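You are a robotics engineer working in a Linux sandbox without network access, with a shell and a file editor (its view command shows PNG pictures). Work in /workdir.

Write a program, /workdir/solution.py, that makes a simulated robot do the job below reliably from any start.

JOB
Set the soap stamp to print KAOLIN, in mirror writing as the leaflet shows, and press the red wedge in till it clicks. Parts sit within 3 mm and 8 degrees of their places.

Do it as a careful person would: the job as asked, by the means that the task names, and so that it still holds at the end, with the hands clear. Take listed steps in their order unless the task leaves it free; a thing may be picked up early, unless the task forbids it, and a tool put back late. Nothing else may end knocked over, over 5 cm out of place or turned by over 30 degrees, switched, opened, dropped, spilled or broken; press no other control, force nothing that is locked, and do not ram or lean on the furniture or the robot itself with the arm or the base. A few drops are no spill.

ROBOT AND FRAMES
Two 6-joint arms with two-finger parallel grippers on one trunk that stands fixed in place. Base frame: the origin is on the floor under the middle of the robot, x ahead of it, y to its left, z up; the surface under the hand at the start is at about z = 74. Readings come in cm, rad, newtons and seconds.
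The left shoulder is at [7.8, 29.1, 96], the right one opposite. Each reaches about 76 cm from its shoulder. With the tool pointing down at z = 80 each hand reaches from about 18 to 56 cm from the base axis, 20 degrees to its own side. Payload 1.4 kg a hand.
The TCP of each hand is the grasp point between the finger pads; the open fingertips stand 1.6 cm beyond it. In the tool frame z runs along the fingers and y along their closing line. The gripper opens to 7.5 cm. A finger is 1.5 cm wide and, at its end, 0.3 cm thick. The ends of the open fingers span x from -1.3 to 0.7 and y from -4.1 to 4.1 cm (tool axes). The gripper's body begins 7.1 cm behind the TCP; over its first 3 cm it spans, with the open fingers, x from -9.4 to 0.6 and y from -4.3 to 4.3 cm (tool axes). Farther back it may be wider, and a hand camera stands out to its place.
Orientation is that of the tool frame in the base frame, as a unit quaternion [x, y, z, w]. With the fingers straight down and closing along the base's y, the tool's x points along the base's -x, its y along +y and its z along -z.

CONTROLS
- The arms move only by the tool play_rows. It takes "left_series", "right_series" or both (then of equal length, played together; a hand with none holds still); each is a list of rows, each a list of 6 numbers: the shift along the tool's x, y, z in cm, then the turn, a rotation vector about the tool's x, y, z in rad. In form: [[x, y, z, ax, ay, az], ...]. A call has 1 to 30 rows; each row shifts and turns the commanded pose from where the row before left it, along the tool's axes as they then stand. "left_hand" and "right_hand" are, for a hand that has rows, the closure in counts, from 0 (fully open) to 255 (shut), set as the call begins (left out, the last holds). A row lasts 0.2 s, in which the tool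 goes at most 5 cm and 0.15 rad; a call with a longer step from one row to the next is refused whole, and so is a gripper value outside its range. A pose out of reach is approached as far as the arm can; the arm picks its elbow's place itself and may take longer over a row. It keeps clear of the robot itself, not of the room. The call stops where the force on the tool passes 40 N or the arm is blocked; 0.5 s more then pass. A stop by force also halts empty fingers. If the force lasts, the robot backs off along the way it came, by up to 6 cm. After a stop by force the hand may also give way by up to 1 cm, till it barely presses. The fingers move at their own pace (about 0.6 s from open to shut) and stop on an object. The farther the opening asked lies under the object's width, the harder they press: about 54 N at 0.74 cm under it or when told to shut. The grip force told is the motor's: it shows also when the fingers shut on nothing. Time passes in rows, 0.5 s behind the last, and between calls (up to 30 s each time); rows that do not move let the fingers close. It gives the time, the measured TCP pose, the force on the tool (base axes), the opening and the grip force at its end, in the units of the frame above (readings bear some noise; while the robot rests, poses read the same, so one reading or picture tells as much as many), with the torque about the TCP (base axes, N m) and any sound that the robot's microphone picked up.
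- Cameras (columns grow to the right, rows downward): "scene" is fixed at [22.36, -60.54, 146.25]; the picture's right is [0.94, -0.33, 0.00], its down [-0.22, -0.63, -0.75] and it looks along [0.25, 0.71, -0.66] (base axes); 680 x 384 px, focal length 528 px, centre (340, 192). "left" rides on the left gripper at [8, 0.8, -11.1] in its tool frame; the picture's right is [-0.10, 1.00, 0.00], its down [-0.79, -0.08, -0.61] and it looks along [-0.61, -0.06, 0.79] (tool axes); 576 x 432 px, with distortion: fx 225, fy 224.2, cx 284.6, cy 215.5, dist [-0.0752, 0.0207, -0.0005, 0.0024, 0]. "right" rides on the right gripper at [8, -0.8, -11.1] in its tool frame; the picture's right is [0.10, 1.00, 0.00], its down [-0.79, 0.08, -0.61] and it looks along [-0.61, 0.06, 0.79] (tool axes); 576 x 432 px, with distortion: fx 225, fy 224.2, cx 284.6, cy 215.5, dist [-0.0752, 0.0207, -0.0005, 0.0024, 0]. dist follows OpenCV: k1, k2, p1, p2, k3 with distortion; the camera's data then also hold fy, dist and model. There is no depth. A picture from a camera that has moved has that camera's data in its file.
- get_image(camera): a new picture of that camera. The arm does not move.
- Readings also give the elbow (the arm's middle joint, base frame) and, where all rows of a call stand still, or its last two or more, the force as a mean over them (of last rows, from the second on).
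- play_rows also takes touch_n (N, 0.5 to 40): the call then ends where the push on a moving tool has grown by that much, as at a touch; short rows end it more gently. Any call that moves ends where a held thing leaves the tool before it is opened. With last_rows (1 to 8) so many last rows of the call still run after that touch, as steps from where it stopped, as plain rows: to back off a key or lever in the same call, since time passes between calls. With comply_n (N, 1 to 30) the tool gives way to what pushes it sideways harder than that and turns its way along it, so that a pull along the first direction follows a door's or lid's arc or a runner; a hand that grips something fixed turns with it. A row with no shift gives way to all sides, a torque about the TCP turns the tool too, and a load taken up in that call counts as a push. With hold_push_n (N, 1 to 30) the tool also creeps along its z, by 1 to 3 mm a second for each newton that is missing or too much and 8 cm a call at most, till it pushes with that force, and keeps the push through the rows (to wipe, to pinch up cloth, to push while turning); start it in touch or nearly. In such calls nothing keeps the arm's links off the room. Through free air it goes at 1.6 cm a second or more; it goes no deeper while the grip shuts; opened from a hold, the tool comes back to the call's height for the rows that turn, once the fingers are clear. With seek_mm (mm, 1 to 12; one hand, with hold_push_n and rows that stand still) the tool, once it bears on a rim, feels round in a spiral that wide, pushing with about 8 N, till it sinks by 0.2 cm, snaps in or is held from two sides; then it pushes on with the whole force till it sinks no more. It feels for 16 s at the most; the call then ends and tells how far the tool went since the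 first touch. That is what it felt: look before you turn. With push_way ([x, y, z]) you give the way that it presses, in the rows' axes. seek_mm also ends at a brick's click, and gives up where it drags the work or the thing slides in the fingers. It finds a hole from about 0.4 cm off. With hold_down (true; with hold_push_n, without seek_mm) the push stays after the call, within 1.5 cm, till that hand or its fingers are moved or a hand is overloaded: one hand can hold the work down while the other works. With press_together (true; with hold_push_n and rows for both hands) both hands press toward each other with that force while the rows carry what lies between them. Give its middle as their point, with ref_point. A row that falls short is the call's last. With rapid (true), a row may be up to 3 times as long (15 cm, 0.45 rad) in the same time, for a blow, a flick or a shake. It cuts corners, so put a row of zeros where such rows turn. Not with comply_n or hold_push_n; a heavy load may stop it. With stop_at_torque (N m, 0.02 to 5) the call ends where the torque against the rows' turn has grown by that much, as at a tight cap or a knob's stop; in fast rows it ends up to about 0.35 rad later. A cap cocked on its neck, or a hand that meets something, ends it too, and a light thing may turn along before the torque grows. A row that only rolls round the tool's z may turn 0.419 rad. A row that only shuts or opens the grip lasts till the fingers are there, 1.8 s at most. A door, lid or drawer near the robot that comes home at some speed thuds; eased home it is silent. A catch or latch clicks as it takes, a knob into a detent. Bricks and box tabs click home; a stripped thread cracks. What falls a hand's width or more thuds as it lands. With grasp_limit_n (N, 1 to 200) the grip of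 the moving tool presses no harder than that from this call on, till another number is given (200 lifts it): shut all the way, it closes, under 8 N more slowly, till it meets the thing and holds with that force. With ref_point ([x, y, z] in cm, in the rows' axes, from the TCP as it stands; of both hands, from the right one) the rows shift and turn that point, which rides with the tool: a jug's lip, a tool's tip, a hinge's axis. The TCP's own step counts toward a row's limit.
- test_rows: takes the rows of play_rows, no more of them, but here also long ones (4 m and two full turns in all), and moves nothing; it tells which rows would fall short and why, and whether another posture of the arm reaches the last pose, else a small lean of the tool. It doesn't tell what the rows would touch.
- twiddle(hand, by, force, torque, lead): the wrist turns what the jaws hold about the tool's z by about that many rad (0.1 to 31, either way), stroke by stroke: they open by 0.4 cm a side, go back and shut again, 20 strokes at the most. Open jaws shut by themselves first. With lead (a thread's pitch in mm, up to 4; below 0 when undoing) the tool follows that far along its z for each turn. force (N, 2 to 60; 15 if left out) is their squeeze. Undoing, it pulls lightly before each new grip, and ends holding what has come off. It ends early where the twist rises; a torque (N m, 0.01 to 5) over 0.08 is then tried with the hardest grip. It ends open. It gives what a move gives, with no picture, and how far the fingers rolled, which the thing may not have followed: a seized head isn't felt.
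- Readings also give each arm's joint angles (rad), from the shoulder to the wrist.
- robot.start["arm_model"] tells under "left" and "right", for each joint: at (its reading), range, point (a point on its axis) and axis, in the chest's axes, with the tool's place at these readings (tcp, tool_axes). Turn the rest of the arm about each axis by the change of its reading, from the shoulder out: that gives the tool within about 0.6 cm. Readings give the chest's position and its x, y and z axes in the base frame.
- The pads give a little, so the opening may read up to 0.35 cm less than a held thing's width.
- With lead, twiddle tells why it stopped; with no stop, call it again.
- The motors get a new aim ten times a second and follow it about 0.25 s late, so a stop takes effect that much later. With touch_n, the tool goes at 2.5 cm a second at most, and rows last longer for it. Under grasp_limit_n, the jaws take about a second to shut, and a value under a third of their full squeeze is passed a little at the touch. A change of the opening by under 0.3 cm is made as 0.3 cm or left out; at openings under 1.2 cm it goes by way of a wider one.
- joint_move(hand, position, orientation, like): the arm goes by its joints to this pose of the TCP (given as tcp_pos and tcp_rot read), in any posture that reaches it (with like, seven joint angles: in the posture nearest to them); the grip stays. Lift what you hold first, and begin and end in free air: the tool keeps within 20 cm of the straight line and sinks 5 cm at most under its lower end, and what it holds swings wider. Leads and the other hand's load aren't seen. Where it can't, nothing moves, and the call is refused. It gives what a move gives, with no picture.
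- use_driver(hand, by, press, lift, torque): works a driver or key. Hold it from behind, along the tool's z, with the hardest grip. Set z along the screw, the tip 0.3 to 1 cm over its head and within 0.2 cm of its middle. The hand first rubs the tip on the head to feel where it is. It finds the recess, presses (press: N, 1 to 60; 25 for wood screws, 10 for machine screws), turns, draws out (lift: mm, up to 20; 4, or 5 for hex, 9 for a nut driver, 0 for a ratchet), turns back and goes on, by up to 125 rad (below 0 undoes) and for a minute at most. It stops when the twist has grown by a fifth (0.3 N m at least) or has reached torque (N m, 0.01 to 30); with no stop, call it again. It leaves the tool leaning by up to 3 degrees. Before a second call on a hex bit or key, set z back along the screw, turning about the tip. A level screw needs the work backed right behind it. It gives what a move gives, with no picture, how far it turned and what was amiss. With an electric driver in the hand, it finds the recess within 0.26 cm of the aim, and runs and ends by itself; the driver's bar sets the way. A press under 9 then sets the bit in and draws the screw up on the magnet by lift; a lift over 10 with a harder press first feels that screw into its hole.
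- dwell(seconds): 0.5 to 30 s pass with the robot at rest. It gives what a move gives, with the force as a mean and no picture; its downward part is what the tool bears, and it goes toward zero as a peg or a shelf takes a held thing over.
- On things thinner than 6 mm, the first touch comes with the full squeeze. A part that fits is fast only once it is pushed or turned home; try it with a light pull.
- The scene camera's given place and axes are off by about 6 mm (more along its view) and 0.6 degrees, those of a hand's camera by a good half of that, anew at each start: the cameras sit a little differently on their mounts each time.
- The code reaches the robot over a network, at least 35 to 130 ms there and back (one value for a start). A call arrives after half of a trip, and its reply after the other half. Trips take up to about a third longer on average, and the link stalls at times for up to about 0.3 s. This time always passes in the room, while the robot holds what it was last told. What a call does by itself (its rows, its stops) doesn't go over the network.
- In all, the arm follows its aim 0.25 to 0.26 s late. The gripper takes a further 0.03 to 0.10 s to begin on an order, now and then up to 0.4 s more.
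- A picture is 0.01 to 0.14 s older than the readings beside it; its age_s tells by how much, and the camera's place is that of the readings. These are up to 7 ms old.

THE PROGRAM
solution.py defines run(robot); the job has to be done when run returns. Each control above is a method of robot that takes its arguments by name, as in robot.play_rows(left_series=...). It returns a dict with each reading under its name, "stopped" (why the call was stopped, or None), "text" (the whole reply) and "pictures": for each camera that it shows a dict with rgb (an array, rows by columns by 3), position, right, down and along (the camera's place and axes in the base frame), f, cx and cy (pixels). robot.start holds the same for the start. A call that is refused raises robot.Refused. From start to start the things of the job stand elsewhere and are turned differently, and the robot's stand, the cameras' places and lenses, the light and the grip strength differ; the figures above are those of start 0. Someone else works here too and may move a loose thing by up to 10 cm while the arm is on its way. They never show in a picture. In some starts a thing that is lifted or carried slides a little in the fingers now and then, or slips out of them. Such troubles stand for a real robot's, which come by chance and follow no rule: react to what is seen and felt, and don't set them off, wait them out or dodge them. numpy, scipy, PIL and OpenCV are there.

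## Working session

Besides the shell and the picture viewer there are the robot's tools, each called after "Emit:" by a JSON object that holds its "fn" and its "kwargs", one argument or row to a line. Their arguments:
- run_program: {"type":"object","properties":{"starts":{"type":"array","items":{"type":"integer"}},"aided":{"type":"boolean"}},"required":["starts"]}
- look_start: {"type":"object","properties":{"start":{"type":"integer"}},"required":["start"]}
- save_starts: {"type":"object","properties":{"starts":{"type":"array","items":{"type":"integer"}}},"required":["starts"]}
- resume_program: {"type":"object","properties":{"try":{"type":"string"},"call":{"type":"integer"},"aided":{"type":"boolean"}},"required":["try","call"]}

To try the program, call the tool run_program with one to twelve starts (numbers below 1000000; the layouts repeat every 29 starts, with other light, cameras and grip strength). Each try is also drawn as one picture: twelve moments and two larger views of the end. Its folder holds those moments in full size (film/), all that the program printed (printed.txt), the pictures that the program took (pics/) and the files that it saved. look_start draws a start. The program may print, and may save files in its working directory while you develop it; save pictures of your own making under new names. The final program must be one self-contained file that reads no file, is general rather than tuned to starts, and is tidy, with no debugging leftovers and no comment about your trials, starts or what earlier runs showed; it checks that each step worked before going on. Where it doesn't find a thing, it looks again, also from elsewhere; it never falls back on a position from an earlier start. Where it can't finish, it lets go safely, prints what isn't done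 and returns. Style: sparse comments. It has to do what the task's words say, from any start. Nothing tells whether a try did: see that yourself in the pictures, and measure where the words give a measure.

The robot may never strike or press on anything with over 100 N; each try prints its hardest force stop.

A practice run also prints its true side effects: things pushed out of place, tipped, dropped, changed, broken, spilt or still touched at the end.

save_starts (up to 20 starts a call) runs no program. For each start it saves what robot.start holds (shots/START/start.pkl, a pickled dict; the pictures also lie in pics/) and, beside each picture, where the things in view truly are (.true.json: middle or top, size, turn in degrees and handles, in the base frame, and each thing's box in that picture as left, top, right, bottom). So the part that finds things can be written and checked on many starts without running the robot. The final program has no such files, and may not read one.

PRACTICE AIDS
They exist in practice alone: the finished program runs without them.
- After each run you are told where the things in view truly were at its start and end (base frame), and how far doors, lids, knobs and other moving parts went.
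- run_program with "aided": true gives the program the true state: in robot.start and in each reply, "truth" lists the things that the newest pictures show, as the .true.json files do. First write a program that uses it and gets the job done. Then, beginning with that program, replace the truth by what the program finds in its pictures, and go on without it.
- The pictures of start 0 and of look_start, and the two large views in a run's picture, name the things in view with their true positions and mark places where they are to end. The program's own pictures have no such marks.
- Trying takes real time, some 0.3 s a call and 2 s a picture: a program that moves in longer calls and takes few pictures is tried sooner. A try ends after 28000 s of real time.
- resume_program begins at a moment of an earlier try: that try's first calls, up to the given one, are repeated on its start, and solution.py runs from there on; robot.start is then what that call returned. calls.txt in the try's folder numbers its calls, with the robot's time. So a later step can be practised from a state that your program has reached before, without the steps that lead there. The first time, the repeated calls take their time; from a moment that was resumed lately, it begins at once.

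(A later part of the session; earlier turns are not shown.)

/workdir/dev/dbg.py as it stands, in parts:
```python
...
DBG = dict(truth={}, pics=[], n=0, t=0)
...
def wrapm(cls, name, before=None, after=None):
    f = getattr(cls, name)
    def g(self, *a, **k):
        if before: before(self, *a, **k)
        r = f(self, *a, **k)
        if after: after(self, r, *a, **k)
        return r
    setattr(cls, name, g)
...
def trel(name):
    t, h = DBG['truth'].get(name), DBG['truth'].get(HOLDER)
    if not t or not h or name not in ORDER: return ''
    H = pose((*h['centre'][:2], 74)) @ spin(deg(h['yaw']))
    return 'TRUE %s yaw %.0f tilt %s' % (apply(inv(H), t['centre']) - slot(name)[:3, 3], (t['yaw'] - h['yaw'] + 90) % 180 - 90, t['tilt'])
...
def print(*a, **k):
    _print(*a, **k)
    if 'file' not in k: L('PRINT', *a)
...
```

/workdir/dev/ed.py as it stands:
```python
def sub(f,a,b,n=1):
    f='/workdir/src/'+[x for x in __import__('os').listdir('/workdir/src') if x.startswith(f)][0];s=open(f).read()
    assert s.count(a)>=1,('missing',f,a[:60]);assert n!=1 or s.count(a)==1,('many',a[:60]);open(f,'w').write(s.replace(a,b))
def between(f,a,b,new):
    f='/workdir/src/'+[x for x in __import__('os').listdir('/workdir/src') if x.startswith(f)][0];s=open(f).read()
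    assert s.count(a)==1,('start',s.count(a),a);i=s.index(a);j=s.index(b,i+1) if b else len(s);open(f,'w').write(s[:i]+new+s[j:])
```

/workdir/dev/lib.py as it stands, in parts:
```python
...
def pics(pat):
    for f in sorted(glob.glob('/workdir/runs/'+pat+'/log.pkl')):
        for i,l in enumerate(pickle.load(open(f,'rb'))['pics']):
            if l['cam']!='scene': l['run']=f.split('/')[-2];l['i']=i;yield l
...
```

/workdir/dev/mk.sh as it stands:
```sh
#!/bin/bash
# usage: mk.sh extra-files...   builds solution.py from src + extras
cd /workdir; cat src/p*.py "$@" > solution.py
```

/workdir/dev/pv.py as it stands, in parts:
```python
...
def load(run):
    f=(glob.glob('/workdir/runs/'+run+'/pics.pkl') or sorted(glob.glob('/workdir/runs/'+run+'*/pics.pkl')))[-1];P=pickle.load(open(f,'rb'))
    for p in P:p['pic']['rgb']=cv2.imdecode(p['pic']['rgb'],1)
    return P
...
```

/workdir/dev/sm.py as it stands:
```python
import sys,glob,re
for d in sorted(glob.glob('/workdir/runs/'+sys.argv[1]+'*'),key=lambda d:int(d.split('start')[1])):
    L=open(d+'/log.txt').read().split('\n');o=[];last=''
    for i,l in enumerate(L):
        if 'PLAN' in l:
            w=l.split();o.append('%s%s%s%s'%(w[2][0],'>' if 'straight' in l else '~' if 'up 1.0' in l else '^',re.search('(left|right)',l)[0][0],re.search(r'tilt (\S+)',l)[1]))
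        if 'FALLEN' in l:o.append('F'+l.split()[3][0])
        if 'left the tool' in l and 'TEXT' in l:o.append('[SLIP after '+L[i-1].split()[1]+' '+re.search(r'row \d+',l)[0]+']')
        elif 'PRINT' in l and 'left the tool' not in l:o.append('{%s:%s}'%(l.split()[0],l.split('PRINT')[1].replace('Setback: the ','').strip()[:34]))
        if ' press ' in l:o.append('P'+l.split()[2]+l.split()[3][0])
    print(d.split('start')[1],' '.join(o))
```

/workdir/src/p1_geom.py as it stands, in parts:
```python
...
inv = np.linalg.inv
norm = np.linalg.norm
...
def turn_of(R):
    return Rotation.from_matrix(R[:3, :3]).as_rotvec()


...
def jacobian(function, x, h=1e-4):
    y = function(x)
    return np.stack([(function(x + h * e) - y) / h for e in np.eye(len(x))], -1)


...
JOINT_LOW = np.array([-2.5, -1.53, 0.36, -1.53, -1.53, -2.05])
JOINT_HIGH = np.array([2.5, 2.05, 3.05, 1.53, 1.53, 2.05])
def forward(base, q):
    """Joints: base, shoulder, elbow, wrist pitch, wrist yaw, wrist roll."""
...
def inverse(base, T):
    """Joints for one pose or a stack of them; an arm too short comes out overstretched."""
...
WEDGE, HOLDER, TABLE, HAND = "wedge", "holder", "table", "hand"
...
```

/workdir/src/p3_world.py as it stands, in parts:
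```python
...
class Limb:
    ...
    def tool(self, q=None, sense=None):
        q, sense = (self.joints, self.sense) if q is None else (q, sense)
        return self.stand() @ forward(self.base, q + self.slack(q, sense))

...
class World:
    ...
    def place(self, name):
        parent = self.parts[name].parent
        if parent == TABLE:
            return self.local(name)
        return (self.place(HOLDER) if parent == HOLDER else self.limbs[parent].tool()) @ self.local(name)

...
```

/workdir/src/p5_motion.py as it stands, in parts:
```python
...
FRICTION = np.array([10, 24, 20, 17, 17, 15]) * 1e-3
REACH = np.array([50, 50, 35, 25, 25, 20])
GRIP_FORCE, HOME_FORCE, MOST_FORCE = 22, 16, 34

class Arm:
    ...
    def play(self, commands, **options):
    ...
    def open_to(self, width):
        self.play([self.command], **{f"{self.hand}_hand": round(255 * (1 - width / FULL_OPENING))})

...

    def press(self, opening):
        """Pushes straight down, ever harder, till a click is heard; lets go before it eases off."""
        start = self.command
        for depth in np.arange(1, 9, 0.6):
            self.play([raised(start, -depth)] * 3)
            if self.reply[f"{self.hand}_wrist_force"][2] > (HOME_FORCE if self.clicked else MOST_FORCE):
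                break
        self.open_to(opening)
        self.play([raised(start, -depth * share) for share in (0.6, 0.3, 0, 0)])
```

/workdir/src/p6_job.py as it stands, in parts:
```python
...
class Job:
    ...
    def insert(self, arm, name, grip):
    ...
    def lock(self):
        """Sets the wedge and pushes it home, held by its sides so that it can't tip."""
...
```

```bash
cd /workdir && python3 dev/sm.py 029; grep -n -B8 -A8 "can't reach\|passed its limit" runs/029_start14/log.txt | cut -c1-220 | head -90; cat dev/pv.py
```

```text
3 N>l10 {54:N isn't where it was} N>l10 I>l10 L~l10 L>l10 O~l38 O>l10 A>l10 K>l20 w>l10 P18T {440:Done: the stamp reads KAOLIN in mi} {444:calls 222 pics 61 time 443.5 cpu 2}
6 N~l20 N>l10 I~r30 I>l20 L>l-0 O~l30 O>l20 A>l10 K>l10 w>l20 P22T {514:Done: the stamp reads KAOLIN in mi} {519:calls 251 pics 67 time 519.2 cpu 2}
7 N>l20 I>l20 L~r20 L>l20 O~l30 O>l10 A>l10 K>l10 w>l10 P18T {462:Done: the stamp reads KAOLIN in mi} {466:calls 228 pics 62 time 466.0 cpu 2}
8 N>l20 {72:N doesn't sit right in the fingers} N>l10 I~r30 I>l20 L>l20 O>r20 A~l30 A>l10 K>l10 w~l44 w>l20 {551:wedge doesn't sit right in the fin} w>l10 {577:wedge isn't where it was} w>l20 {601:wedge isn't where it was} FT w^r20 w^l44 w~r10 w>l20 {822:wedge doesn't sit right in the fin} w>l20 {853:wedge isn't where it was} FT w^l44 {924:left arm can't reach that far} w^r44 w>l10 {1090:left arm stopped: stopped in row 1} P32T {1141:Done: the stamp reads KAOLIN in mi} {1150:calls 491 pics 114 time 1149.5 cpu}
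11 N>l20 I~r20 [SLIP after line row 12] I>l0 L~r10 [SLIP after squeeze row 11] L~r10 {274:L isn't where it was} L~r20 {324:L isn't where it was} L~r0 {370:L isn't where it was} L~r20 {421:L isn't where it was} L~r0 {468:L has moved} L~r0 {480:L isn't where it was} FT L^r44 L~r38 {634:L isn't where it was} L~r20 {686:L isn't where it was} FT L^r0 {733:L isn't where it was} {733:Not done: the wedge, and the lette} {739:calls 282 pics 76 time 738.6 cpu 5}
13 N>r10 I>r20 L~l20 L>r20 O>r10 A~r30 {284:A isn't where it was} A~r30 A>r10 K>r10 w~l30 w>r10 P18T {536:Done: the stamp reads KAOLIN in mi} {541:calls 248 pics 65 time 540.8 cpu 2}
14 N>r-12 I>l20 L~r44 L>r20 O>r20 A>l20 {313:left arm can't reach that far} A>r20 K~l10 K>r20 w>r20 {533:right arm stopped: stopped in row } P31T {571:Done: the stamp reads KAOLIN in mi} {576:calls 282 pics 67 time 576.2 cpu 2}
19 N>l44 I>l44 {115:I isn't where it was} I>l44 {134:I isn't where it was} I>l38 {197:left arm can't reach that far} L>l38 {294:L doesn't go into the channel} L>l38 O>l38 {471:O doesn't go into the channel} O>l38 {642:O isn't in the channel} {756:O isn't to be found} {897:O isn't to be found} {897:Not done: the wedge, and the lette} {903:calls 354 pics 110 time 902.8 cpu }
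118-  299   seated O True [0.12 0.01] TRUE [-0.16  0.    0.  ] yaw -1 tilt 0
119-  303   approach [ 0.06 -0.08  0.25] bias [ -2   0 -24   7 -13 -11]
120-  303   pic 37 l Ah A:0.14 h:0.00  grip [ 0.09  0.1  -1.44] rel [ 0.91 -0.04  1.4 ] [ 0. -2.  0.] TRUE [ 0.66 -0.11  1.3 ] yaw -1 tilt 4
121-  303   seated O False [0.14 0.01] TRUE [-0.16  0.    0.  ] yaw -1 tilt 0
122-  309   approach [ 0.13 -0.12  0.44] bias [ -1   1 -18   3 -11 -12]
123-  309   pic 38 l Ah A:0.12 h:0.00  grip [ 0.08  0.13 -2.84] rel [ 0.87 -0.07  1.6 ] [ 0. -2. -0.] TRUE [ 0.66 -0.11  1.5 ] yaw -1 tilt 3
124-  309   seated O False [0.14 0.01] TRUE [-0.16  0.    0.  ] yaw -1 tilt 0
125-  313   line [ 0.  -0.  -1.1] err [ 0.23 -0.38  0.77] F [-0.7, 1.6, 0.6]
126:  313 PRINT Setback: the left arm can't reach that far
127-  320   approach [0.28 0.21 0.16] bias [ -6   8 -27  13 -10 -11]
128-  320   pic 39 l Ah A:0.09 h:0.27  grip [ 0.09  0.16 -3.28] rel [-6.31 -6.52  2.47] [-0. -1. -0.] TRUE [-6.55 -6.45  2.4 ] yaw -1 tilt 1
129-  324   approach [ 0.08 -0.04 -0.03] bias [ -7   5 -21   8 -12 -11]
130-  325   line [ 0.   0.  -1.7] err [-0.13  0.16  0.18] F [-0.8, -0.3, 4.1]
131-  329   line [0. 0. 5.] err [ 0.16 -0.05  0.23] F [-0.4, 0.1, -1.2]
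132-  329 PLAN A call 146 straight right tilt 20 merit 7.0 at [39.67 -5.69] q [0.66 0.72 1.69 0.59 0.31 1.22]
133-  343   approach [ 0.08  0.09 -0.01] bias [ -5 -11   2   0  -6 -10]
134-  343   pic 40 r Ah h:0.00 
--
212-  506   approach [-0.02  0.09  0.05] bias [ -6  -5  -2   1  -6 -11]
213-  506   pic 60 r h h:0.00 
214-  509   approach [-0.04 -0.12 -0.05] bias [ -5  -2  -9   6  -5 -11]
215-  509   pic 61 r h h:0.00 
216-  513   approach [0.14 0.07 0.04] bias [-5 -6 -1  1 -4 -9]
217-  513   pic 62 r h h:0.00 
218-  514   line [ 0.  -0.  -1.5] err [-0.06 -0.07 -0.06] F [1.4, 0.2, 1.1]
219-  516   squeeze 1.87 53.3
220:  533   TEXT 251 play_rows ['stops so far: 1, the hardest at 40 N', 'stopped in row 1 (right hand): the force on the tool passed its limit at 40 N (the readings are from after the stop); the commanded pose is now the
221:  533 PRINT Setback: the right arm stopped: stopped in row 1 (right hand): the force on the tool passed its limit at 40 N (the readings are from after the stop); the commanded pose is now the measured one
222-  534   TEXT 252 play_rows ['stops so far: 1, the hardest at 40 N']
223-  535   TEXT 253 play_rows ['stops so far: 1, the hardest at 40 N']
224-  536   TEXT 254 play_rows ['stops so far: 1, the hardest at 40 N']
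225-  537   TEXT 255 joint_move ['stops so far: 1, the hardest at 40 N']
226-  538   TEXT 256 play_rows ['stops so far: 1, the hardest at 40 N']
227-  540   TEXT 257 play_rows ['stops so far: 1, the hardest at 40 N']
228-  543   TEXT 258 play_rows ['stops so far: 1, the hardest at 40 N']
229-  543   approach [ 0.07 -0.03 -0.01] bias [-4 -7  1  1 -4 -7]
from lib import *
def load(run):
    f=(glob.glob('/workdir/runs/'+run+'/pics.pkl') or sorted(glob.glob('/workdir/runs/'+run+'*/pics.pkl')))[-1];P=pickle.load(open(f,'rb'))
    for p in P:p['pic']['rgb']=cv2.imdecode(p['pic']['rgb'],1)
    return P
def draw(p,k,crop=None,z=1):
    v=View(p['pic']);im=cv2.resize(p['pic']['rgb'][...,::-1],None,fx=z,fy=z,interpolation=cv2.INTER_CUBIC)
    for n,M in p['exp'].items():
        c=apply(M,outline(n))
        if c[:,2].min()<2:continue
        for u in (v.project(c)+.5)*z-.5:cv2.circle(im,tuple(np.round(np.clip(u,-9999,9999)).astype(int)),1,(0,255,0),-1)
    if crop:im=im[crop[1]*z:crop[3]*z,crop[0]*z:crop[2]*z].copy()
    cv2.putText(im,str(k),(3,20),0,.7,(255,255,0),2);return im
_ST=pickle.load(open('/workdir/shots/0/start.pkl','rb'))
def world_at(p):
    w=World(_ST);s=p['snap'];b=w.belief;b.mean,b.covariance,b.index=s['mean'].copy(),s['cov'].copy(),dict(s['index'])
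    w.parts={n:Part(**d) for n,d in s['parts'].items()}
    for h,d in s['limbs'].items():vars(w.limbs[h]).update(d)
    w.spots,w.last_place=list(s['spots']),dict(s['last']);return w
def loud(least=0):
    up=Belief.update
    def upd(s,keys,residual,noise,*a,**k):
        i=np.concatenate([s.index[key] for key in keys]);mean=s.mean[i]
        def at(x):s.mean[i]=x;return residual()
        H,r=jacobian(at,mean),at(mean);S=H@s.covariance[np.ix_(i,i)]@H.T+noise;c=r@np.linalg.solve(S,r)
        if c>least:print('   ',[k for k in keys if isinstance(k,str)],'chi %.0f'%c,r,'sd',np.sqrt(np.diag(S)))
        return up(s,keys,residual,noise,*a,**k)
    Belief.update=upd
def redo(p):
    w=world_at(p);return w,w.observe(p['hand'],p['pic'],p['area'],p['wanted'])
if __name__=='__main__':
    P=load(sys.argv[1]);ks=eval(sys.argv[2]);full=len(sys.argv)>3
    mont([draw(P[k],k) if full else draw(P[k],k,(185,90,385,270),2) for k in ks],min(len(ks),3 if full else 4),'tmp/a.png',.8)
def replay(P,upto):
    "world after picture upto, with the clutter map"
    clutter=Clutter()
    for p in P[:upto+1]:
        if p['area'] is None and p is not P[upto]:continue
        w=world_at(p);w.clutter=clutter;w.observe(p['hand'],p['pic'],p['area'],p['wanted'])
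    return w
def cmap(w,z=4):
    c=w.clutter;c.distance(np.zeros((1,3)));h=(c.distances==0).sum(-1)
    im=cv2.applyColorMap(np.clip(h*12,0,255).astype(np.uint8),cv2.COLORMAP_JET)[::-1,::-1];im=cv2.resize(im,None,fx=z,fy=z,interpolation=0)
    px=lambda xy:(int((c.SHAPE[1]-1-(xy[1]-c.ORIGIN[1])+.5)*z),int((c.SHAPE[0]-1-(xy[0]-c.ORIGIN[0])+.5)*z))
    for n in w.on(TABLE):cv2.putText(im,n[0],(px(w.place(n)[:2,3])[0]-4,px(w.place(n)[:2,3])[1]+4),0,.4,(255,255,255),1)
    if HOLDER in w.parts:cv2.polylines(im,[np.array([px(p) for p in apply(w.place(HOLDER),outline(HOLDER)[:4])])],True,(255,255,255))
    for s in w.strays():cv2.circle(im,px(s),4,(255,0,255),1)
    return im[:,60:-40]
```

```bash
cd /workdir && sed -n 108,126p runs/029_start14/log.txt | cut -c1-220; sed -n 190,222p runs/029_start14/log.txt | cut -c1-200; sed -n 229,250p runs/029_start14/log.txt | cut -c1-200; tail -45 runs/029_start14/calls.txt | head -18 | cut -c1-250
```

```text
  280   approach [ 0.1   0.42 -0.15] bias [ -7  -5  -8   1  -9 -15]
  280   pic 34 l A  
  284   approach [-0.03  0.11  0.01] bias [ -9  -4 -10   2  -9 -15]
  284   pic 35 l   
  284   track A True 
  286   line [ 0.  0. -2.] err [0.12 0.13 0.12] F [0.9, -0.8, 1.2]
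  288   squeeze 1.94 21.4
  291   line [0. 0. 5.] err [0.23 0.12 0.35] F [-0.3, 0.3, -2.2]
  299   approach [-0.55 -0.28 -0.39] bias [ -2  -2 -24   6 -12 -10]
  299   pic 36 l Ah A:0.08 h:0.01  grip [ 0.03  0.03 -0.02] rel [ 0.52 -0.64  3.22] [-0.  0. -0.] TRUE [ 0.32 -0.68  3.1 ] yaw -1 tilt 1
  299   seated O True [0.12 0.01] TRUE [-0.16  0.    0.  ] yaw -1 tilt 0
  303   approach [ 0.06 -0.08  0.25] bias [ -2   0 -24   7 -13 -11]
  303   pic 37 l Ah A:0.14 h:0.00  grip [ 0.09  0.1  -1.44] rel [ 0.91 -0.04  1.4 ] [ 0. -2.  0.] TRUE [ 0.66 -0.11  1.3 ] yaw -1 tilt 4
  303   seated O False [0.14 0.01] TRUE [-0.16  0.    0.  ] yaw -1 tilt 0
  309   approach [ 0.13 -0.12  0.44] bias [ -1   1 -18   3 -11 -12]
  309   pic 38 l Ah A:0.12 h:0.00  grip [ 0.08  0.13 -2.84] rel [ 0.87 -0.07  1.6 ] [ 0. -2. -0.] TRUE [ 0.66 -0.11  1.5 ] yaw -1 tilt 3
  309   seated O False [0.14 0.01] TRUE [-0.16  0.    0.  ] yaw -1 tilt 0
  313   line [ 0.  -0.  -1.1] err [ 0.23 -0.38  0.77] F [-0.7, 1.6, 0.6]
  313 PRINT Setback: the left arm can't reach that far
  466   approach [0.03 0.1  0.  ] bias [ -7  -8  -2   0  -5 -13]
  466   pic 54 r w  
  470   approach [-0.12 -0.03 -0.09] bias [ -7  -6  -8   6  -5 -13]
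  470   pic 55 r   
  470   track wedge True 
  472   line [ 0.  0. -2.] err [-0.08  0.    0.01] F [-0.1, -1.2, 0.7]
  474   squeeze 1.94 20.4
  476   line [0. 0. 5.] err [-0.18 -0.04  0.34] F [0.7, -1.1, -1.4]
  482   approach [ 0.15 -0.04  0.25] bias [ -6  -3  -6   6  -6 -10]
  482   pic 56 r hw w:0.15 h:0.00  grip [-0.06 -0.02 -0.3 ] rel [0.58 0.07 3.93] [ 0. -1.  0.] TRUE [0.49 0.06 3.95] yaw -1 tilt 1
  482   seated K True [0.08 0.01] TRUE [-0.08 -0.03  0.  ] yaw -1 tilt 0
  486   approach [-0.01 -0.03  0.08] bias [-5 -4 -2  2 -5 -9]
  486   pic 57 r hw w:0.11 h:0.00  grip [-0.07 -0.01  0.6 ] rel [ 0.32 -0.11  1.28] [-0.  1.  0.] TRUE [ 0.24 -0.11  1.25] yaw -1 tilt 0
  486   seated K False [0.09 0.01] TRUE [-0.08 -0.03  0.  ] yaw -1 tilt 0
  490   approach [-0.09 -0.09 -0.  ] bias [ -6   0 -10   6  -7  -9]
  490   pic 58 r hw w:0.16 h:0.00  grip [-0.08 -0.01  1.04] rel [ 0.28 -0.19  1.22] [-0.  0. -0.] TRUE [ 0.21 -0.24  1.25] yaw -1 tilt 1
  490   seated K False [0.09 0.02] TRUE [-0.08 -0.03  0.  ] yaw -1 tilt 0
  494   approach [ 0.05  0.02 -0.12] bias [ -6  -3  -6   5  -8 -11]
  494   pic 59 r hw w:0.20 h:0.00  grip [-0.08 -0.    1.21] rel [ 0.31 -0.04  1.1 ] [-0.  0. -0.] TRUE [ 0.19 -0.02  1.05] yaw -1 tilt 1
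  494   seated K False [0.09 0.02] TRUE [-0.08 -0.03  0.  ] yaw -1 tilt 0
  496   line [-0.3  0.2 -1.1] err [ 0.17 -0.04  0.03] F [2.4, 0.0, 3.1]
  500   line [0. 0. 5.] err [-0.19 -0.21 -0.11] F [-0.8, 0.2, -1.4]
  506   approach [-0.02  0.09  0.05] bias [ -6  -5  -2   1  -6 -11]
  506   pic 60 r h h:0.00 
  509   approach [-0.04 -0.12 -0.05] bias [ -5  -2  -9   6  -5 -11]
  509   pic 61 r h h:0.00 
  513   approach [0.14 0.07 0.04] bias [-5 -6 -1  1 -4 -9]
  513   pic 62 r h h:0.00 
  514   line [ 0.  -0.  -1.5] err [-0.06 -0.07 -0.06] F [1.4, 0.2, 1.1]
  516   squeeze 1.87 53.3
  533   TEXT 251 play_rows ['stops so far: 1, the hardest at 40 N', 'stopped in row 1 (right hand): the force on the tool passed its limit at 40 N (the readings are from after the stop); the commanded
  533 PRINT Setback: the right arm stopped: stopped in row 1 (right hand): the force on the tool passed its limit at 40 N (the readings are from after the stop); the commanded pose is now the measured
  534   TEXT 252 play_rows ['stops so far: 1, the hardest at 40 N']
  543   approach [ 0.07 -0.03 -0.01] bias [-4 -7  1  1 -4 -7]
  543   pic 63 r h h:0.00 
  546   TEXT 260 play_rows ['stops so far: 1, the hardest at 40 N']
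  546   approach [-0.09 -0.16 -0.01] bias [-3 -3 -7  5 -3 -5]
  546   pic 64 r h h:0.01 
  550   TEXT 262 play_rows ['stops so far: 1, the hardest at 40 N']
  550   approach [-0.04 -0.   -0.  ] bias [-4 -2 -7  5 -4 -5]
  550   pic 65 r h h:0.00 
  552   TEXT 264 play_rows ['stops so far: 1, the hardest at 40 N']
  552   line [ 0.  -0.  -1.5] err [0.02 0.08 0.14] F [1.0, -0.5, 0.8]
  553   TEXT 265 play_rows ['stops so far: 1, the hardest at 40 N']
  553   squeeze 1.87 53.2
  554   TEXT 266 play_rows ['stops so far: 1, the hardest at 40 N']
  555   TEXT 267 play_rows ['stops so far: 1, the hardest at 40 N']
  556   TEXT 268 play_rows ['stops so far: 1, the hardest at 40 N']
  558   TEXT 269 play_rows ['stops so far: 1, the hardest at 40 N']
  559   TEXT 270 play_rows ['stops so far: 1, the hardest at 40 N']
  560   TEXT 271 play_rows ['stops so far: 1, the hardest at 40 N']
  561   TEXT 272 play_rows ['stops so far: 1, the hardest at 40 N']
  562   TEXT 273 play_rows ['stops so far: 1, the hardest at 40 N']
  563   TEXT 274 play_rows ['stops so far: 1, the hardest at 40 N']
  564   TEXT 275 play_rows ['stops so far: 1, the hardest at 40 N']
238 518.0 s play_rows
239 519.2 s play_rows
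240 520.3 s play_rows
241 521.5 s play_rows
242 522.7 s play_rows
243 523.8 s play_rows
244 525.0 s play_rows
245 526.2 s play_rows
246 527.3 s play_rows
247 528.5 s play_rows
248 529.7 s play_rows
249 530.8 s play_rows
250 532.0 s play_rows
251 532.8 s play_rows
252 534.0 s play_rows
253 535.1 s play_rows
254 536.3 s play_rows
255 537.1 s joint_move
```

```bash
cd /workdir && cat dev/res.py tmp/x.py; grep -n "press\|heard" runs/029_start*/log.txt | cut -c1-250
```

```text
# ---- resume from a picture of an earlier try
def resumed(robot, run, k):
    P = pickle.load(open('/workdir/runs/%s/pics.pkl' % run, 'rb'))[:k + 1]
    start = pickle.load(open('/workdir/shots/0/start.pkl', 'rb'))
    now, robot.start = robot.start, start
    job = Job(robot); w = job.world; b = w.belief
    for p in P:
        if p['area'] is None and p is not P[-1]: continue
        s = p['snap']; p['pic']['rgb'] = cv2.imdecode(p['pic']['rgb'], 1)
        b.mean, b.covariance, b.index = s['mean'].copy(), s['cov'].copy(), dict(s['index'])
        w.parts = {n: Part(**d) for n, d in s['parts'].items()}
        for h, d in s['limbs'].items(): vars(w.limbs[h]).update(d)
        w.spots, w.last_place = list(s['spots']), dict(s['last'])
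        w.observe(p['hand'], p['pic'], p['area'], p['wanted'])
    o = robot.dwell(seconds=0.5)
    for a in job.arms.values():
        a.reply = o; a.limb.read(o); a.regain(0)
    job.busy = job.arms[p['hand']]
    return job
def _run(robot):
    TEST(resumed(robot, *RESUME))
RESUME=('027_start9',71)
def TEST(job):
    wrapm(Arm,'call',after=lambda a,r,*x,**k:print(a.limb.tool()[:3,3],a.reply[a.hand+'_wrist_force'],a.reply[a.hand+'_torque'],a.limb.opening,a.reply.get('heard'),trel(WEDGE)) if a.limb.tool()[2,3]<80.3 else 0)
    print(job.lock())
runs/029_start13/log.txt:222:  530   TEXT 242 play_rows ['heard: snap']
runs/029_start13/log.txt:223:  533   press 18 True [ 43.6  -11.64  79.41] [-1.4, 0.2, 5.7] TRUE [ 0.09 -0.04  0.05] yaw 0 tilt 0
runs/029_start14/log.txt:251:  566   TEXT 276 play_rows ['heard: snap', 'stops so far: 1, the hardest at 40 N']
runs/029_start14/log.txt:254:  568   press 31 True [51.93 -5.05 79.35] [0.0, -0.4, 4.3] TRUE [0.05 0.01 0.05] yaw 1 tilt 0
runs/029_start3/log.txt:203:  434   TEXT 216 play_rows ['heard: snap']
runs/029_start3/log.txt:204:  436   press 18 True [36.69 19.86 79.45] [0.2, 0.1, 5.9] TRUE [ 0.03 -0.03  0.05] yaw -1 tilt 0
runs/029_start6/log.txt:228:  509   TEXT 245 play_rows ['heard: snap']
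runs/029_start6/log.txt:229:  511   press 22 True [43.58  0.82 79.39] [1.6, -1.1, 4.4] TRUE [0.14 0.05 0.05] yaw 0 tilt 0
runs/029_start7/log.txt:209:  455   TEXT 221 play_rows ['heard: snap']
runs/029_start7/log.txt:210:  458   press 18 True [43.57  8.15 79.49] [0.1, -1.3, 4.9] TRUE [0.   0.03 0.05] yaw 0 tilt 0
runs/029_start8/log.txt:437: 1122   TEXT 480 play_rows ['heard: snap', 'stops so far: 1, the hardest at 40 N']
runs/029_start8/log.txt:440: 1124   press 32 True [42.46  1.68 79.58] [-0.7, -0.7, 5.4] TRUE [-0.    0.08  0.05] yaw 1 tilt 0
```

```bash
cd /workdir && cat > tmp/x.py <<'E'
RESUME=('029_start14',60)
def TEST(job):
    def show(a,r,*x,**k):
        if a.limb.tool()[2,3]<80.3:
            H=job.world.place(HOLDER);T=inv(H)@a.limb.tool()
            print(T[:3,3],np.degrees(turn_of(T[:3,:3]@DBG.setdefault('R0',T[:3,:3]).T)).round(1),np.array(a.reply[a.hand+'_wrist_force'])@H[:3,:3],a.reply[a.hand+'_torque'],a.limb.opening,a.reply.get('heard'),trel(WEDGE))
    wrapm(Arm,'call',after=show)
    job.busy.clicked=False
    try:print(job.lock())
    except Setback as e:print(e)
E
dev/mk.sh dev/dbg.py dev/res.py tmp/x.py; python3 -c "
import pickle;P=pickle.load(open('runs/029_start14/pics.pkl','rb'));print(P[60]['call'])"
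```

```text
230
```

Emit:
{"fn": "resume_program", "kwargs": {
  "try": "029_start14",
  "call": 230,
  "aided": true
}}

```text
start 14: the program ran to its end; ended at 559 s after 29 calls; force stops 0; side effects: none; picture: runs/030_start14/film.png
truly, at the start (base frame, cm): stamp holder middle [48.6, -3.2, 75.8], turned -33.0 degrees; letter n block middle [51.6, -20.0, 75.2], turned 87.0 degrees; letter i block middle [40.5, 8.3, 75.2], turned 147.0 degrees; letter l block middle [60.2, -2.9, 75.2], turned -12.0 degrees; letter o block middle [38.4, -1.0, 75.2], turned 136.0 degrees; letter a block middle [41.7, 21.1, 75.2], turned -72.0 degrees; letter k block middle [49.2, 15.9, 75.2], turned -33.0 degrees; lock wedge middle [46.7, -23.9, 75.0], turned 91.0 degrees; letter t block middle [48.3, 10.0, 75.2], turned -90.0 degrees; silicone end plug middle [52.8, -40.0, 75.0], turned -90.0 degrees; battery pack middle [52.3, 28.0, 76.2], turned -90.0 degrees; mould tube middle [58.3, -31.0, 80.0], turned -90.0 degrees; clamp knob middle [52.3, 35.5, 75.0], turned -90.0 degrees; stand post middle [52.3, 42.5, 82.8], turned -90.0 degrees; column mould base middle [59.8, -55.0, 82.5], turned -90.0 degrees; kaolin dose jar middle [61.3, 26.5, 76.7], turned -90.0 degrees
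truly, at the end (base frame, cm): stamp holder middle [48.7, -3.2, 75.8], turned -33.0 degrees; letter n block middle [45.3, -0.9, 77.9], turned 147.0 degrees; letter i block middle [46.3, -1.6, 77.9], turned 147.0 degrees; letter l block middle [47.3, -2.3, 77.9], turned -33.0 degrees; letter o block middle [48.5, -3.0, 77.9], turned -33.0 degrees; letter a block middle [49.6, -3.8, 77.9], turned -33.0 degrees; letter k block middle [50.8, -4.5, 77.9], turned -33.0 degrees; lock wedge middle [52.1, -5.4, 77.9], turned 147.0 degrees; letter e block middle [54.8, -13.0, 75.2], turned -90.0 degrees; letter t block middle [48.3, 10.0, 75.2], turned -90.0 degrees; mould tube middle [58.3, -31.0, 80.0], turned -90.0 degrees; stand post middle [52.3, 42.5, 82.8], turned -90.0 degrees; soap stamp leaflet middle [83.7, -7.5, 87.3], turned -90.0 degrees; kaolin dose jar middle [61.3, 26.5, 76.7], turned -90.0 degrees; battery pack middle [52.3, 28.0, 76.2], turned -90.0 degrees; clamp knob middle [52.3, 35.5, 75.0], turned -90.0 degrees
[ 3.67 -0.11  5.61] [0. 0. 0.] [ 0.41  0.64 -0.4 ] [0.02, 0.04, 0.04] 3.31 None TRUE [-0.03 -0.05  0.15] yaw -1 tilt 0
[3.7  0.04 5.58] [ 0.4 -0.1 -0. ] [0.75 1.22 2.1 ] [-0.04, 0.07, 0.02] 1.87 None TRUE [0.05 0.08 0.15] yaw 0 tilt 1
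[3.68 0.04 5.53] [ 0.4 -0.1 -0. ] [-0.32 -1.66  4.2 ] [-0.02, 0.05, 0.0] 1.87 None TRUE [0.05 0.08 0.15] yaw 0 tilt 1
[3.68 0.05 5.49] [ 0.3 -0.3  0.1] [-0.1   0.17  6.2 ] [-0.04, 0.07, 0.05] 1.87 None TRUE [0.05 0.08 0.15] yaw 0 tilt 1
[3.68 0.06 5.46] [ 0.2 -0.6  0. ] [-0.9  -1.33  7.5 ] [-0.03, 0.11, 0.01] 1.87 None TRUE [0.05 0.08 0.15] yaw 0 tilt 1
[3.74 0.03 5.41] [ 0.1 -0.8  0.1] [-1.53 -2.35  9.9 ] [-0.01, 0.15, -0.03] 1.87 None TRUE [0.05 0.08 0.15] yaw 0 tilt 1
[3.75 0.03 5.37] [ 0.  -1.   0.1] [-3.16 -2.6  12.11] [-0.02, 0.13, -0.01] 1.87 None TRUE [0.05 0.08 0.15] yaw 0 tilt 1
[3.83 0.   5.3 ] [-0.1 -1.6  0.1] [-2.4  -2.82 15.81] [-0.02, 0.15, -0.08] 1.87 None TRUE [0.05 0.08 0.15] yaw 0 tilt 2
[3.84 0.01 5.27] [-0.2 -1.7  0.1] [-3.13 -3.55 15.51] [-0.01, 0.2, -0.06] 1.87 None TRUE [0.05 0.08 0.15] yaw 1 tilt 2
[3.84 0.01 5.21] [-0.3 -1.9  0.2] [-5.03 -5.18 18.31] [-0.01, 0.18, -0.09] 1.87 None TRUE [0.05 0.01 0.15] yaw 0 tilt 2
[3.83 0.03 5.16] [-0.5 -2.2  0.2] [-4.72 -6.9  19.31] [0.0, 0.21, -0.15] 1.87 None TRUE [0.05 0.01 0.15] yaw 0 tilt 2
[3.81 0.05 5.13] [-0.5 -2.4  0.5] [-5.28 -4.27 21.31] [0.06, 0.23, -0.14] 1.87 None TRUE [0.05 0.01 0.05] yaw 0 tilt 3
[3.8  0.07 5.07] [-0.7 -2.6  0.5] [-7.23 -7.98 24.92] [0.05, 0.3, -0.15] 1.87 None TRUE [0.05 0.01 0.05] yaw 0 tilt 3
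[3.78 0.07 5.02] [-0.9 -3.1  0.6] [-7.95 -9.06 27.32] [0.11, 0.28, -0.17] 1.87 None TRUE [0.13 0.06 0.05] yaw 0 tilt 4
[3.8  0.1  4.98] [-1.3 -3.5  0.8] [-8.17 -8.73 28.62] [0.1, 0.29, -0.17] 1.87 None TRUE [0.13 0.06 0.05] yaw 0 tilt 4
[3.75 0.04 4.61] [-1.9 -3.5  1. ] [ -9.13 -11.42  30.23] [0.11, 0.28, -0.21] 1.87 None TRUE [0.13 0.06 0.05] yaw 0 tilt 4
[4.   0.07 4.75] [-2.  -4.2  1.4] [ -9.91 -10.26  30.03] [0.3, -0.1, 0.08] 3.17 None TRUE [0.05 0.01 0.15] yaw 0 tilt 2
[ 4.1  -0.07  5.4 ] [-1.  -3.   0.4] [ 0.09 -0.3   4.9 ] [0.03, -0.13, 0.05] 3.28 None TRUE [0.05 0.01 0.15] yaw 0 tilt 0
[ 4.09 -0.08  5.4 ] [-0.9 -2.9  0.3] [0.34 0.23 4.8 ] [0.01, -0.12, -0.01] 3.28 None TRUE [0.05 0.01 0.15] yaw 0 tilt 0
the wedge didn't click
calls 29 pics 26 time 559.2 cpu 17
```

```bash
cd /workdir && cat > tmp/x.py <<'E'
RESUME=('029_start14',60)
def TEST(job):
    rec=[]
    def show(a,r,*x,**k):
        if a.limb.tool()[2,3]<80.3:
            q=a.limb.joints;T=forward(a.limb.base,q)
            J=jacobian(lambda x:np.r_[forward(a.limb.base,x)[:3,3]/100,turn_of(forward(a.limb.base,x)[:3,:3]@T[:3,:3].T)],q)
            tau=-J.T@np.r_[a.reply[a.hand+'_wrist_force'],a.reply[a.hand+'_torque']]
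            dq=inverse(a.limb.base,a.command)-q
            print((dq*1000).round(),tau,tau/dq)
    wrapm(Arm,'play',after=show)
    job.busy.clicked=False
    try:print(job.lock())
    except Setback as e:print(e)
E
dev/mk.sh dev/dbg.py dev/res.py tmp/x.py
```

```text
(no output)
```

Emit:
{"fn": "resume_program", "kwargs": {
  "try": "029_start14",
  "call": 230,
  "aided": true
}}

```text
start 14: the program ran to its end; ended at 550 s after 21 calls; force stops 0; side effects: none; picture: runs/031_start14/film.png
truly, at the start (base frame, cm): stamp holder middle [48.6, -3.2, 75.8], turned -33.0 degrees; letter n block middle [51.6, -20.0, 75.2], turned 87.0 degrees; letter i block middle [40.5, 8.3, 75.2], turned 147.0 degrees; letter l block middle [60.2, -2.9, 75.2], turned -12.0 degrees; letter o block middle [38.4, -1.0, 75.2], turned 136.0 degrees; letter a block middle [41.7, 21.1, 75.2], turned -72.0 degrees; letter k block middle [49.2, 15.9, 75.2], turned -33.0 degrees; lock wedge middle [46.7, -23.9, 75.0], turned 91.0 degrees; letter t block middle [48.3, 10.0, 75.2], turned -90.0 degrees; silicone end plug middle [52.8, -40.0, 75.0], turned -90.0 degrees; battery pack middle [52.3, 28.0, 76.2], turned -90.0 degrees; mould tube middle [58.3, -31.0, 80.0], turned -90.0 degrees; clamp knob middle [52.3, 35.5, 75.0], turned -90.0 degrees; stand post middle [52.3, 42.5, 82.8], turned -90.0 degrees; column mould base middle [59.8, -55.0, 82.5], turned -90.0 degrees; kaolin dose jar middle [61.3, 26.5, 76.7], turned -90.0 degrees
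truly, at the end (base frame, cm): stamp holder middle [48.6, -3.2, 75.8], turned -33.0 degrees; letter n block middle [45.2, -0.9, 77.9], turned 147.0 degrees; letter i block middle [46.2, -1.6, 77.9], turned 147.0 degrees; letter l block middle [47.2, -2.3, 77.9], turned -33.0 degrees; letter o block middle [48.3, -3.0, 77.9], turned -33.0 degrees; letter a block middle [49.5, -3.8, 77.9], turned -33.0 degrees; letter k block middle [50.7, -4.6, 77.9], turned -34.0 degrees; lock wedge middle [52.0, -5.4, 77.8], turned 147.0 degrees; letter e block middle [54.8, -13.0, 75.2], turned -90.0 degrees; letter t block middle [48.3, 10.0, 75.2], turned -90.0 degrees; mould tube middle [58.3, -31.0, 80.0], turned -90.0 degrees; stand post middle [52.3, 42.5, 82.8], turned -90.0 degrees; soap stamp leaflet middle [83.7, -7.5, 87.3], turned -90.0 degrees; battery pack middle [52.3, 28.0, 76.2], turned -90.0 degrees; clamp knob middle [52.3, 35.5, 75.0], turned -90.0 degrees; silicone end plug middle [52.8, -40.0, 75.0], turned -90.0 degrees
[  9.  22.  18. -13.  15.  10.] [-0.28  0.64  0.61  0.28  0.08 -0.02] [-32.39  29.37  33.96 -21.15   5.29  -1.62]
[ 7. 24. 11. -4. 12. 10.] [-0.59  1.78  1.18  0.29  0.09 -0.06] [-81.86  73.52 104.05 -81.83   7.86  -5.96]
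[  4.  39.  20. -27.   1.  10.] [-0.5   3.76  2.2   0.36 -0.14  0.  ] [-129.28   96.53  108.27  -13.4  -167.45    0.03]
[  2.  48.  26. -42.  -3.  10.] [-0.74  3.47  1.68 -0.01 -0.01  0.03] [-322.29   71.94   65.74    0.24    3.38    2.74]
[  0.  57.  30. -56. -12.   9.] [-0.04  4.55  2.   -0.25 -0.37  0.12] [-81.83  79.84  66.3    4.55  30.87  14.35]
[  1.  68.  32. -67. -16.  10.] [-0.81  5.77  2.63 -0.19 -0.25  0.04] [-775.24   84.58   82.81    2.86   15.59    3.54]
[ -1.  79.  34. -79. -24.   8.] [-0.78  6.24  2.77 -0.31 -0.32  0.11] [596.36  79.37  82.3    3.85  13.3   13.16]
[ -3.  89.  33. -90. -25.  11.] [-0.6   7.14  3.04 -0.54 -0.28  0.14] [215.83  80.2   92.59   6.03  11.25  12.91]
[ -5.  81.  34. -64. -34.   9.] [-0.59  5.3   1.91 -0.73 -0.43  0.2 ] [118.54  65.12  56.24  11.33  12.74  21.36]
[ -4.  15.   5.  31. -34.   8.] [ 0.38  0.81  0.23 -0.17 -0.25  0.1 ] [-94.41  55.16  45.39  -5.56   7.46  11.78]
[ -4.  15.   5.  31. -34.   8.] [ 0.27  1.13  0.22 -0.33 -0.29  0.14] [-66.34  76.58  42.92 -10.47   8.69  17.55]
True
calls 21 pics 26 time 550.3 cpu 17
```

```bash
cd /workdir && cat > tmp/e.py <<'E'
import sys; sys.path.insert(0,'dev')
from ed import *
between('p5','    def press(self, opening):',None,'''    def press(self, opening):
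        """Pushes straight down, ever harder, till a click is heard; lets go while it still pushes."""
        base = self.limb.base
        rest = inverse(base, self.command)
        per_newton = -jacobian(lambda q: forward(base, q)[2, 3] / 100, self.limb.joints) / STIFFNESS

        def push(*forces):
            self.play([forward(base, np.clip(rest + force * per_newton, JOINT_LOW, JOINT_HIGH)) for force in forces])

        for force in range(6, 40, 3):
            push(force - 1.5, force, force)
            if norm(self.reply[f"{self.hand}_wrist_force"]) > (HOME_FORCE if self.clicked else MOST_FORCE):
                break
        push(*np.linspace(force, 8, 4))
        self.open_to(opening)
        push(4, 0, 0)
''')
sub('p5','REACH = np.array(','STIFFNESS = np.array([80, 80, 80, 10, 10, 10])\nREACH = np.array(')
sub('p5','22, 16, 34','22, 16, 33')
E
python3 tmp/e.py; cat > tmp/x.py <<'E'
RESUME=('029_start14',60)
def TEST(job):
    def show(a,r,*x,**k):
        if a.limb.tool()[2,3]<80.3:
            H=job.world.place(HOLDER);T=inv(H)@a.limb.tool()
            print(T[:3,3],np.degrees(turn_of(T[:3,:3]@DBG.setdefault('R0',T[:3,:3]).T)).round(1),np.array(a.reply[a.hand+'_wrist_force'])@H[:3,:3],a.reply[a.hand+'_torque'],a.limb.opening,a.reply.get('heard'),trel(WEDGE))
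    wrapm(Arm,'call',after=show)
    job.busy.clicked=False
    try:print(job.lock())
    except Setback as e:print(e)
E
dev/mk.sh dev/dbg.py dev/res.py tmp/x.py
```

```text
(no output)
```

Emit:
{"fn": "resume_program", "kwargs": {
  "try": "029_start14",
  "call": 230,
  "aided": true
}}

```text
start 14: the program ran to its end; ended at 548 s after 20 calls; force stops 0; side effects: none; picture: runs/032_start14/film.png
truly, at the start (base frame, cm): stamp holder middle [48.6, -3.2, 75.8], turned -33.0 degrees; letter n block middle [51.6, -20.0, 75.2], turned 87.0 degrees; letter i block middle [40.5, 8.3, 75.2], turned 147.0 degrees; letter l block middle [60.2, -2.9, 75.2], turned -12.0 degrees; letter o block middle [38.4, -1.0, 75.2], turned 136.0 degrees; letter a block middle [41.7, 21.1, 75.2], turned -72.0 degrees; letter k block middle [49.2, 15.9, 75.2], turned -33.0 degrees; lock wedge middle [46.7, -23.9, 75.0], turned 91.0 degrees; letter t block middle [48.3, 10.0, 75.2], turned -90.0 degrees; silicone end plug middle [52.8, -40.0, 75.0], turned -90.0 degrees; battery pack middle [52.3, 28.0, 76.2], turned -90.0 degrees; mould tube middle [58.3, -31.0, 80.0], turned -90.0 degrees; clamp knob middle [52.3, 35.5, 75.0], turned -90.0 degrees; stand post middle [52.3, 42.5, 82.8], turned -90.0 degrees; column mould base middle [59.8, -55.0, 82.5], turned -90.0 degrees; kaolin dose jar middle [61.3, 26.5, 76.7], turned -90.0 degrees
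truly, at the end (base frame, cm): stamp holder middle [48.6, -3.2, 75.8], turned -34.0 degrees; letter n block middle [45.2, -0.9, 77.9], turned 146.0 degrees; letter i block middle [46.1, -1.6, 77.9], turned 146.0 degrees; letter l block middle [47.1, -2.3, 77.9], turned -34.0 degrees; letter o block middle [48.3, -3.0, 77.9], turned -34.0 degrees; letter a block middle [49.5, -3.8, 77.9], turned -34.0 degrees; letter k block middle [50.7, -4.6, 77.9], turned -34.0 degrees; lock wedge middle [51.9, -5.4, 77.8], turned 146.0 degrees; letter e block middle [54.8, -13.0, 75.2], turned -90.0 degrees; letter t block middle [48.3, 10.0, 75.2], turned -90.0 degrees; mould tube middle [58.3, -31.0, 80.0], turned -90.0 degrees; stand post middle [52.3, 42.5, 82.8], turned -90.0 degrees; soap stamp leaflet middle [83.7, -7.5, 87.3], turned -90.0 degrees; battery pack middle [52.3, 28.0, 76.2], turned -90.0 degrees; clamp knob middle [52.3, 35.5, 75.0], turned -90.0 degrees; silicone end plug middle [52.8, -40.0, 75.0], turned -90.0 degrees
[ 3.71 -0.04  5.79] [0. 0. 0.] [ 0.42  0.28 -0.2 ] [0.03, 0.05, 0.04] 3.31 None TRUE [-0.03 -0.05  0.15] yaw -1 tilt 0
[3.72 0.06 5.76] [ 0.1 -0.2 -0.2] [0.53 0.83 1.9 ] [-0.03, 0.06, 0.03] 1.87 None TRUE [0.05 0.08 0.15] yaw 0 tilt 1
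[3.65 0.04 5.62] [ 0.  -0.5 -0. ] [ 0.02  0.73 10.4 ] [0.0, 0.03, 0.0] 1.87 None TRUE [0.05 0.08 0.15] yaw 0 tilt 1
[3.62 0.03 5.51] [-0.1 -0.4 -0.1] [ 0.74  2.17 12.3 ] [0.0, 0.0, 0.03] 1.87 None TRUE [0.05 0.08 0.15] yaw 0 tilt 1
[ 3.55 -0.06  5.35] [-0.3 -0.2 -0.1] [ 0.   -0.49 14.4 ] [-0.01, 0.1, 0.03] 1.87 snap TRUE [-0.03  0.02  0.05] yaw 0 tilt 1
[ 3.5  -0.07  5.27] [-0.3 -0.2  0. ] [ 0.03  0.73 18.3 ] [-0.01, 0.18, 0.03] 1.87 None TRUE [-0.03  0.02  0.05] yaw 0 tilt 1
[3.55 0.   5.43] [-0.1 -0.6  0.1] [-0.25  0.06 13.1 ] [0.03, 0.17, 0.0] 1.87 None TRUE [-0.03  0.02  0.05] yaw 0 tilt 1
[ 3.49 -0.24  5.23] [-0.6 -0.4 -0. ] [ 0.71  0.95 10.8 ] [0.14, -0.08, 0.05] 3.28 None TRUE [-0.03  0.02  0.05] yaw 0 tilt 0
[ 3.63 -0.21  5.4 ] [-0.6 -0.8 -0.2] [-1.68 -2.33  3.9 ] [0.1, -0.04, 0.01] 3.28 None TRUE [-0.03  0.02  0.05] yaw 0 tilt 0
[ 3.63 -0.21  5.4 ] [-0.6 -0.8 -0.2] [-0.8  -1.86  3.  ] [0.06, -0.01, 0.02] 3.28 None TRUE [-0.03  0.02  0.05] yaw 0 tilt 0
True
calls 20 pics 26 time 548.0 cpu 16
```

```bash
cd /workdir && grep -n "" runs/029_start8/log.txt | sed -n '15,30p;222,300p' | grep -v "approach\|stops so far" | cut -c1-200
```

```text
15:   60   pic 11 l   
16:   60   track N True 
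17:   62   line [ 0.  0. -2.] err [-0.   -0.02  0.05] F [-0.3, -0.8, 1.2]
18:   64   squeeze 1.95 17.6
19:   66   line [0. 0. 5.] err [-0.26  0.13 -0.5 ] F [0.0, 0.2, -1.6]
21:   72   pic 12 l Nh N:0.09 h:0.11  grip [-0.09 -0.03 -0.65] rel [ 0.59 -0.11  3.38] [-0.  1.  0.] TRUE [ 0.78 -0.1   3.3 ] yaw 0 tilt 0
22:   72 PRINT Setback: the N doesn't sit right in the fingers
24:   78   pic 13 l Nh N:0.07 h:0.07  grip [-0.09  0.   -0.53] rel [ 2.23 -7.85  2.1 ] [-0. -0.  0.] TRUE [ 2.32 -7.91  2.  ] yaw 0 tilt 1
26:   84   line [ 0.   0.  -1.7] err [-0.09  0.06  0.25] F [-0.5, 0.1, 4.6]
27:   88   line [0. 0. 5.] err [0.09 0.   0.37] F [-0.2, 0.9, -1.8]
28:   88 PLAN N call 41 straight left tilt 10 merit 7.7 at [39.67 11.77] q [-0.46  0.69  1.76  0.64 -0.16 -1.28]
30:   94   pic 14 l Nh h:0.04 
223:  534   pic 64 l hw h:0.00 
225:  537   pic 65 l h h:0.00 
226:  537   track wedge True 
227:  539   line [ 0.  0. -2.] err [ 0.01 -0.07  0.06] F [-0.6, -1.5, 0.9]
228:  541   squeeze 1.95 17.2
229:  544   line [0. 0. 5.] err [-0.06  0.11 -0.19] F [-1.7, 0.0, -1.8]
231:  551   pic 66 l w w:0.22! w:0.22  grip [ 0.27  0.51 23.21]
232:  551 PRINT Setback: the wedge doesn't sit right in the fingers
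233:  553   line [0. 0. 3.] err [-0.13  0.08 -0.08] F [0.9, 0.0, -1.6]
235:  559   pic 67 l hw w:0.21 h:0.00  grip [ 0.25  0.59 24.6 ] rel [ 7.96 -1.12  1.94] [-1.  2. 30.] TRUE [ 7.73 -1.37  2.65] yaw 30 tilt 23
237:  566   line [ 0.   0.  -1.7] err [ 0.02  0.01 -0.02] F [-0.4, -0.1, 0.9]
238:  570   line [0. 0. 5.] err [ 0.19 -0.14  0.25] F [-0.1, -0.2, -1.5]
239:  570 PLAN wedge call 256 straight left tilt 10 merit 7.7 at [37.02 -2.94] q [-0.83  0.93  1.32  0.77  0.15  0.96]
241:  577   pic 68 l h h:0.00 w:0.16! w:0.16! 
242:  577   track wedge False 
243:  577 PRINT Setback: the wedge isn't where it was
244:  577  inspect [37.1  -1.49] (30,)
246:  585   pic 69 l hw h:0.01 
247:  585  inspect [37.07 -1.2 ] (19, 0, 6.0)
249:  592   pic 70 l h h:0.11 
250:  592 PLAN wedge call 266 straight left tilt 20 merit 7.7 at [37.06 -0.96] q [-0.75  0.77  1.62  0.48  0.26  0.8 ]
252:  601   pic 71 l h h:0.00 
253:  601   track wedge False w:0.15! w:0.15!
254:  601 PRINT Setback: the wedge isn't where it was
255:  601  inspect [37.06 -1.19] (30,)
257:  610   pic 72 l h h:0.11 w:0.08! 
258:  610  inspect [37.06 -1.19] (19, 0, 6.0)
260:  616   pic 73 l h h:0.11 
261:  616  inspect [36.81 -1.19] (19, 1.7, 6.0)
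263:  631   pic 74 r h h:0.22 w:0.06! 
264:  631  inspect [36.81 -1.19] (19, -1.7, 6.0)
266:  644   pic 75 l h h:0.00 
267:  644   FALLEN wedge True [37.18 -1.56 74.7 ] z [ 0.03  1.   -0.  ] x [-0.  0. -1.] TRUE [38.1, -1.6, 74.7] 75.0 90
268:  644 PLAN wedge call 284 stage [37. -3.] up -0.0>-0.0 right tilt 20 merit 10.8 at [36.7  -1.54] q [0.8  0.7  1.77 0.36 0.26 0.71]
270:  661   pic 76 r h h:0.06 
271:  661   track wedge True 
273:  665   pic 77 r h h:0.00 
274:  665   track wedge True 
275:  668   line [ 0.  0. -2.] err [-0.06  0.04  0.1 ] F [0.1, 0.6, 2.0]
276:  670   squeeze 2.03 18.0
277:  673   line [0. 0. 5.] err [0.06 0.06 0.26] F [0.5, 0.5, -1.7]
279:  679   pic 78 r hw w:0.06 h:0.00  grip [-0.05 -0.02  0.86] rel [ 8.29 -0.89  1.79] [ 51. -80.  53.] TRUE [ 8.34 -1.02  1.85] yaw -53 tilt 90
281:  685   line [ 0.   0.  -1.7] err [0.   0.04 0.14] F [0.5, -0.6, 3.2]
282:  689   line [0. 0. 5.] err [0.21 0.18 0.3 ] F [-0.1, -0.4, -2.5]
283:  689 PLAN wedge call 301 stage [37. -3.] up -0.0>1.0 left tilt 44 merit 4.3 at [36.7  -2.32] q [-0.74  0.65  2.13 -0.4   0.25  0.31]
285:  704   pic 79 l h h:0.07 
286:  704   track wedge True 
288:  709   pic 80 l h h:0.03 
289:  709   track wedge True w:0.19
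290:  712   line [ 0.  0. -2.] err [-0.03 -0.02  0.1 ] F [-0.7, -0.5, 1.8]
291:  714   squeeze 1.92 17.4
292:  718   line [0. 0. 5.] err [ 0.15 -0.13  0.3 ] F [0.8, -0.1, -2.3]
294:  728   pic 81 l hw w:0.09 h:0.14  grip [-0.05 -0.08 -0.44] rel [ 7.99 -0.78  2.4 ] [ -0.  -1. -23.] TRUE [ 8.06 -0.98  2.25] yaw -23 tilt 1
296:  735   line [ 0.   0.  -1.7] err [ 0.21 -0.67  1.67] F [-3.3, 3.2, 8.8]
297:  739   line [0. 0. 5.] err [-0.12  0.32 -0.18] F [0.8, -3.5, -1.5]
298:  739 PLAN wedge call 319 stage [40. -6.] up 1.0>1.0 right tilt 10 merit 15.1 at [36.9  -3.34] q [0.7  0.74 1.67 0.7  0.17 1.7 ]
300:  755   pic 82 r hw h:0.08 
```

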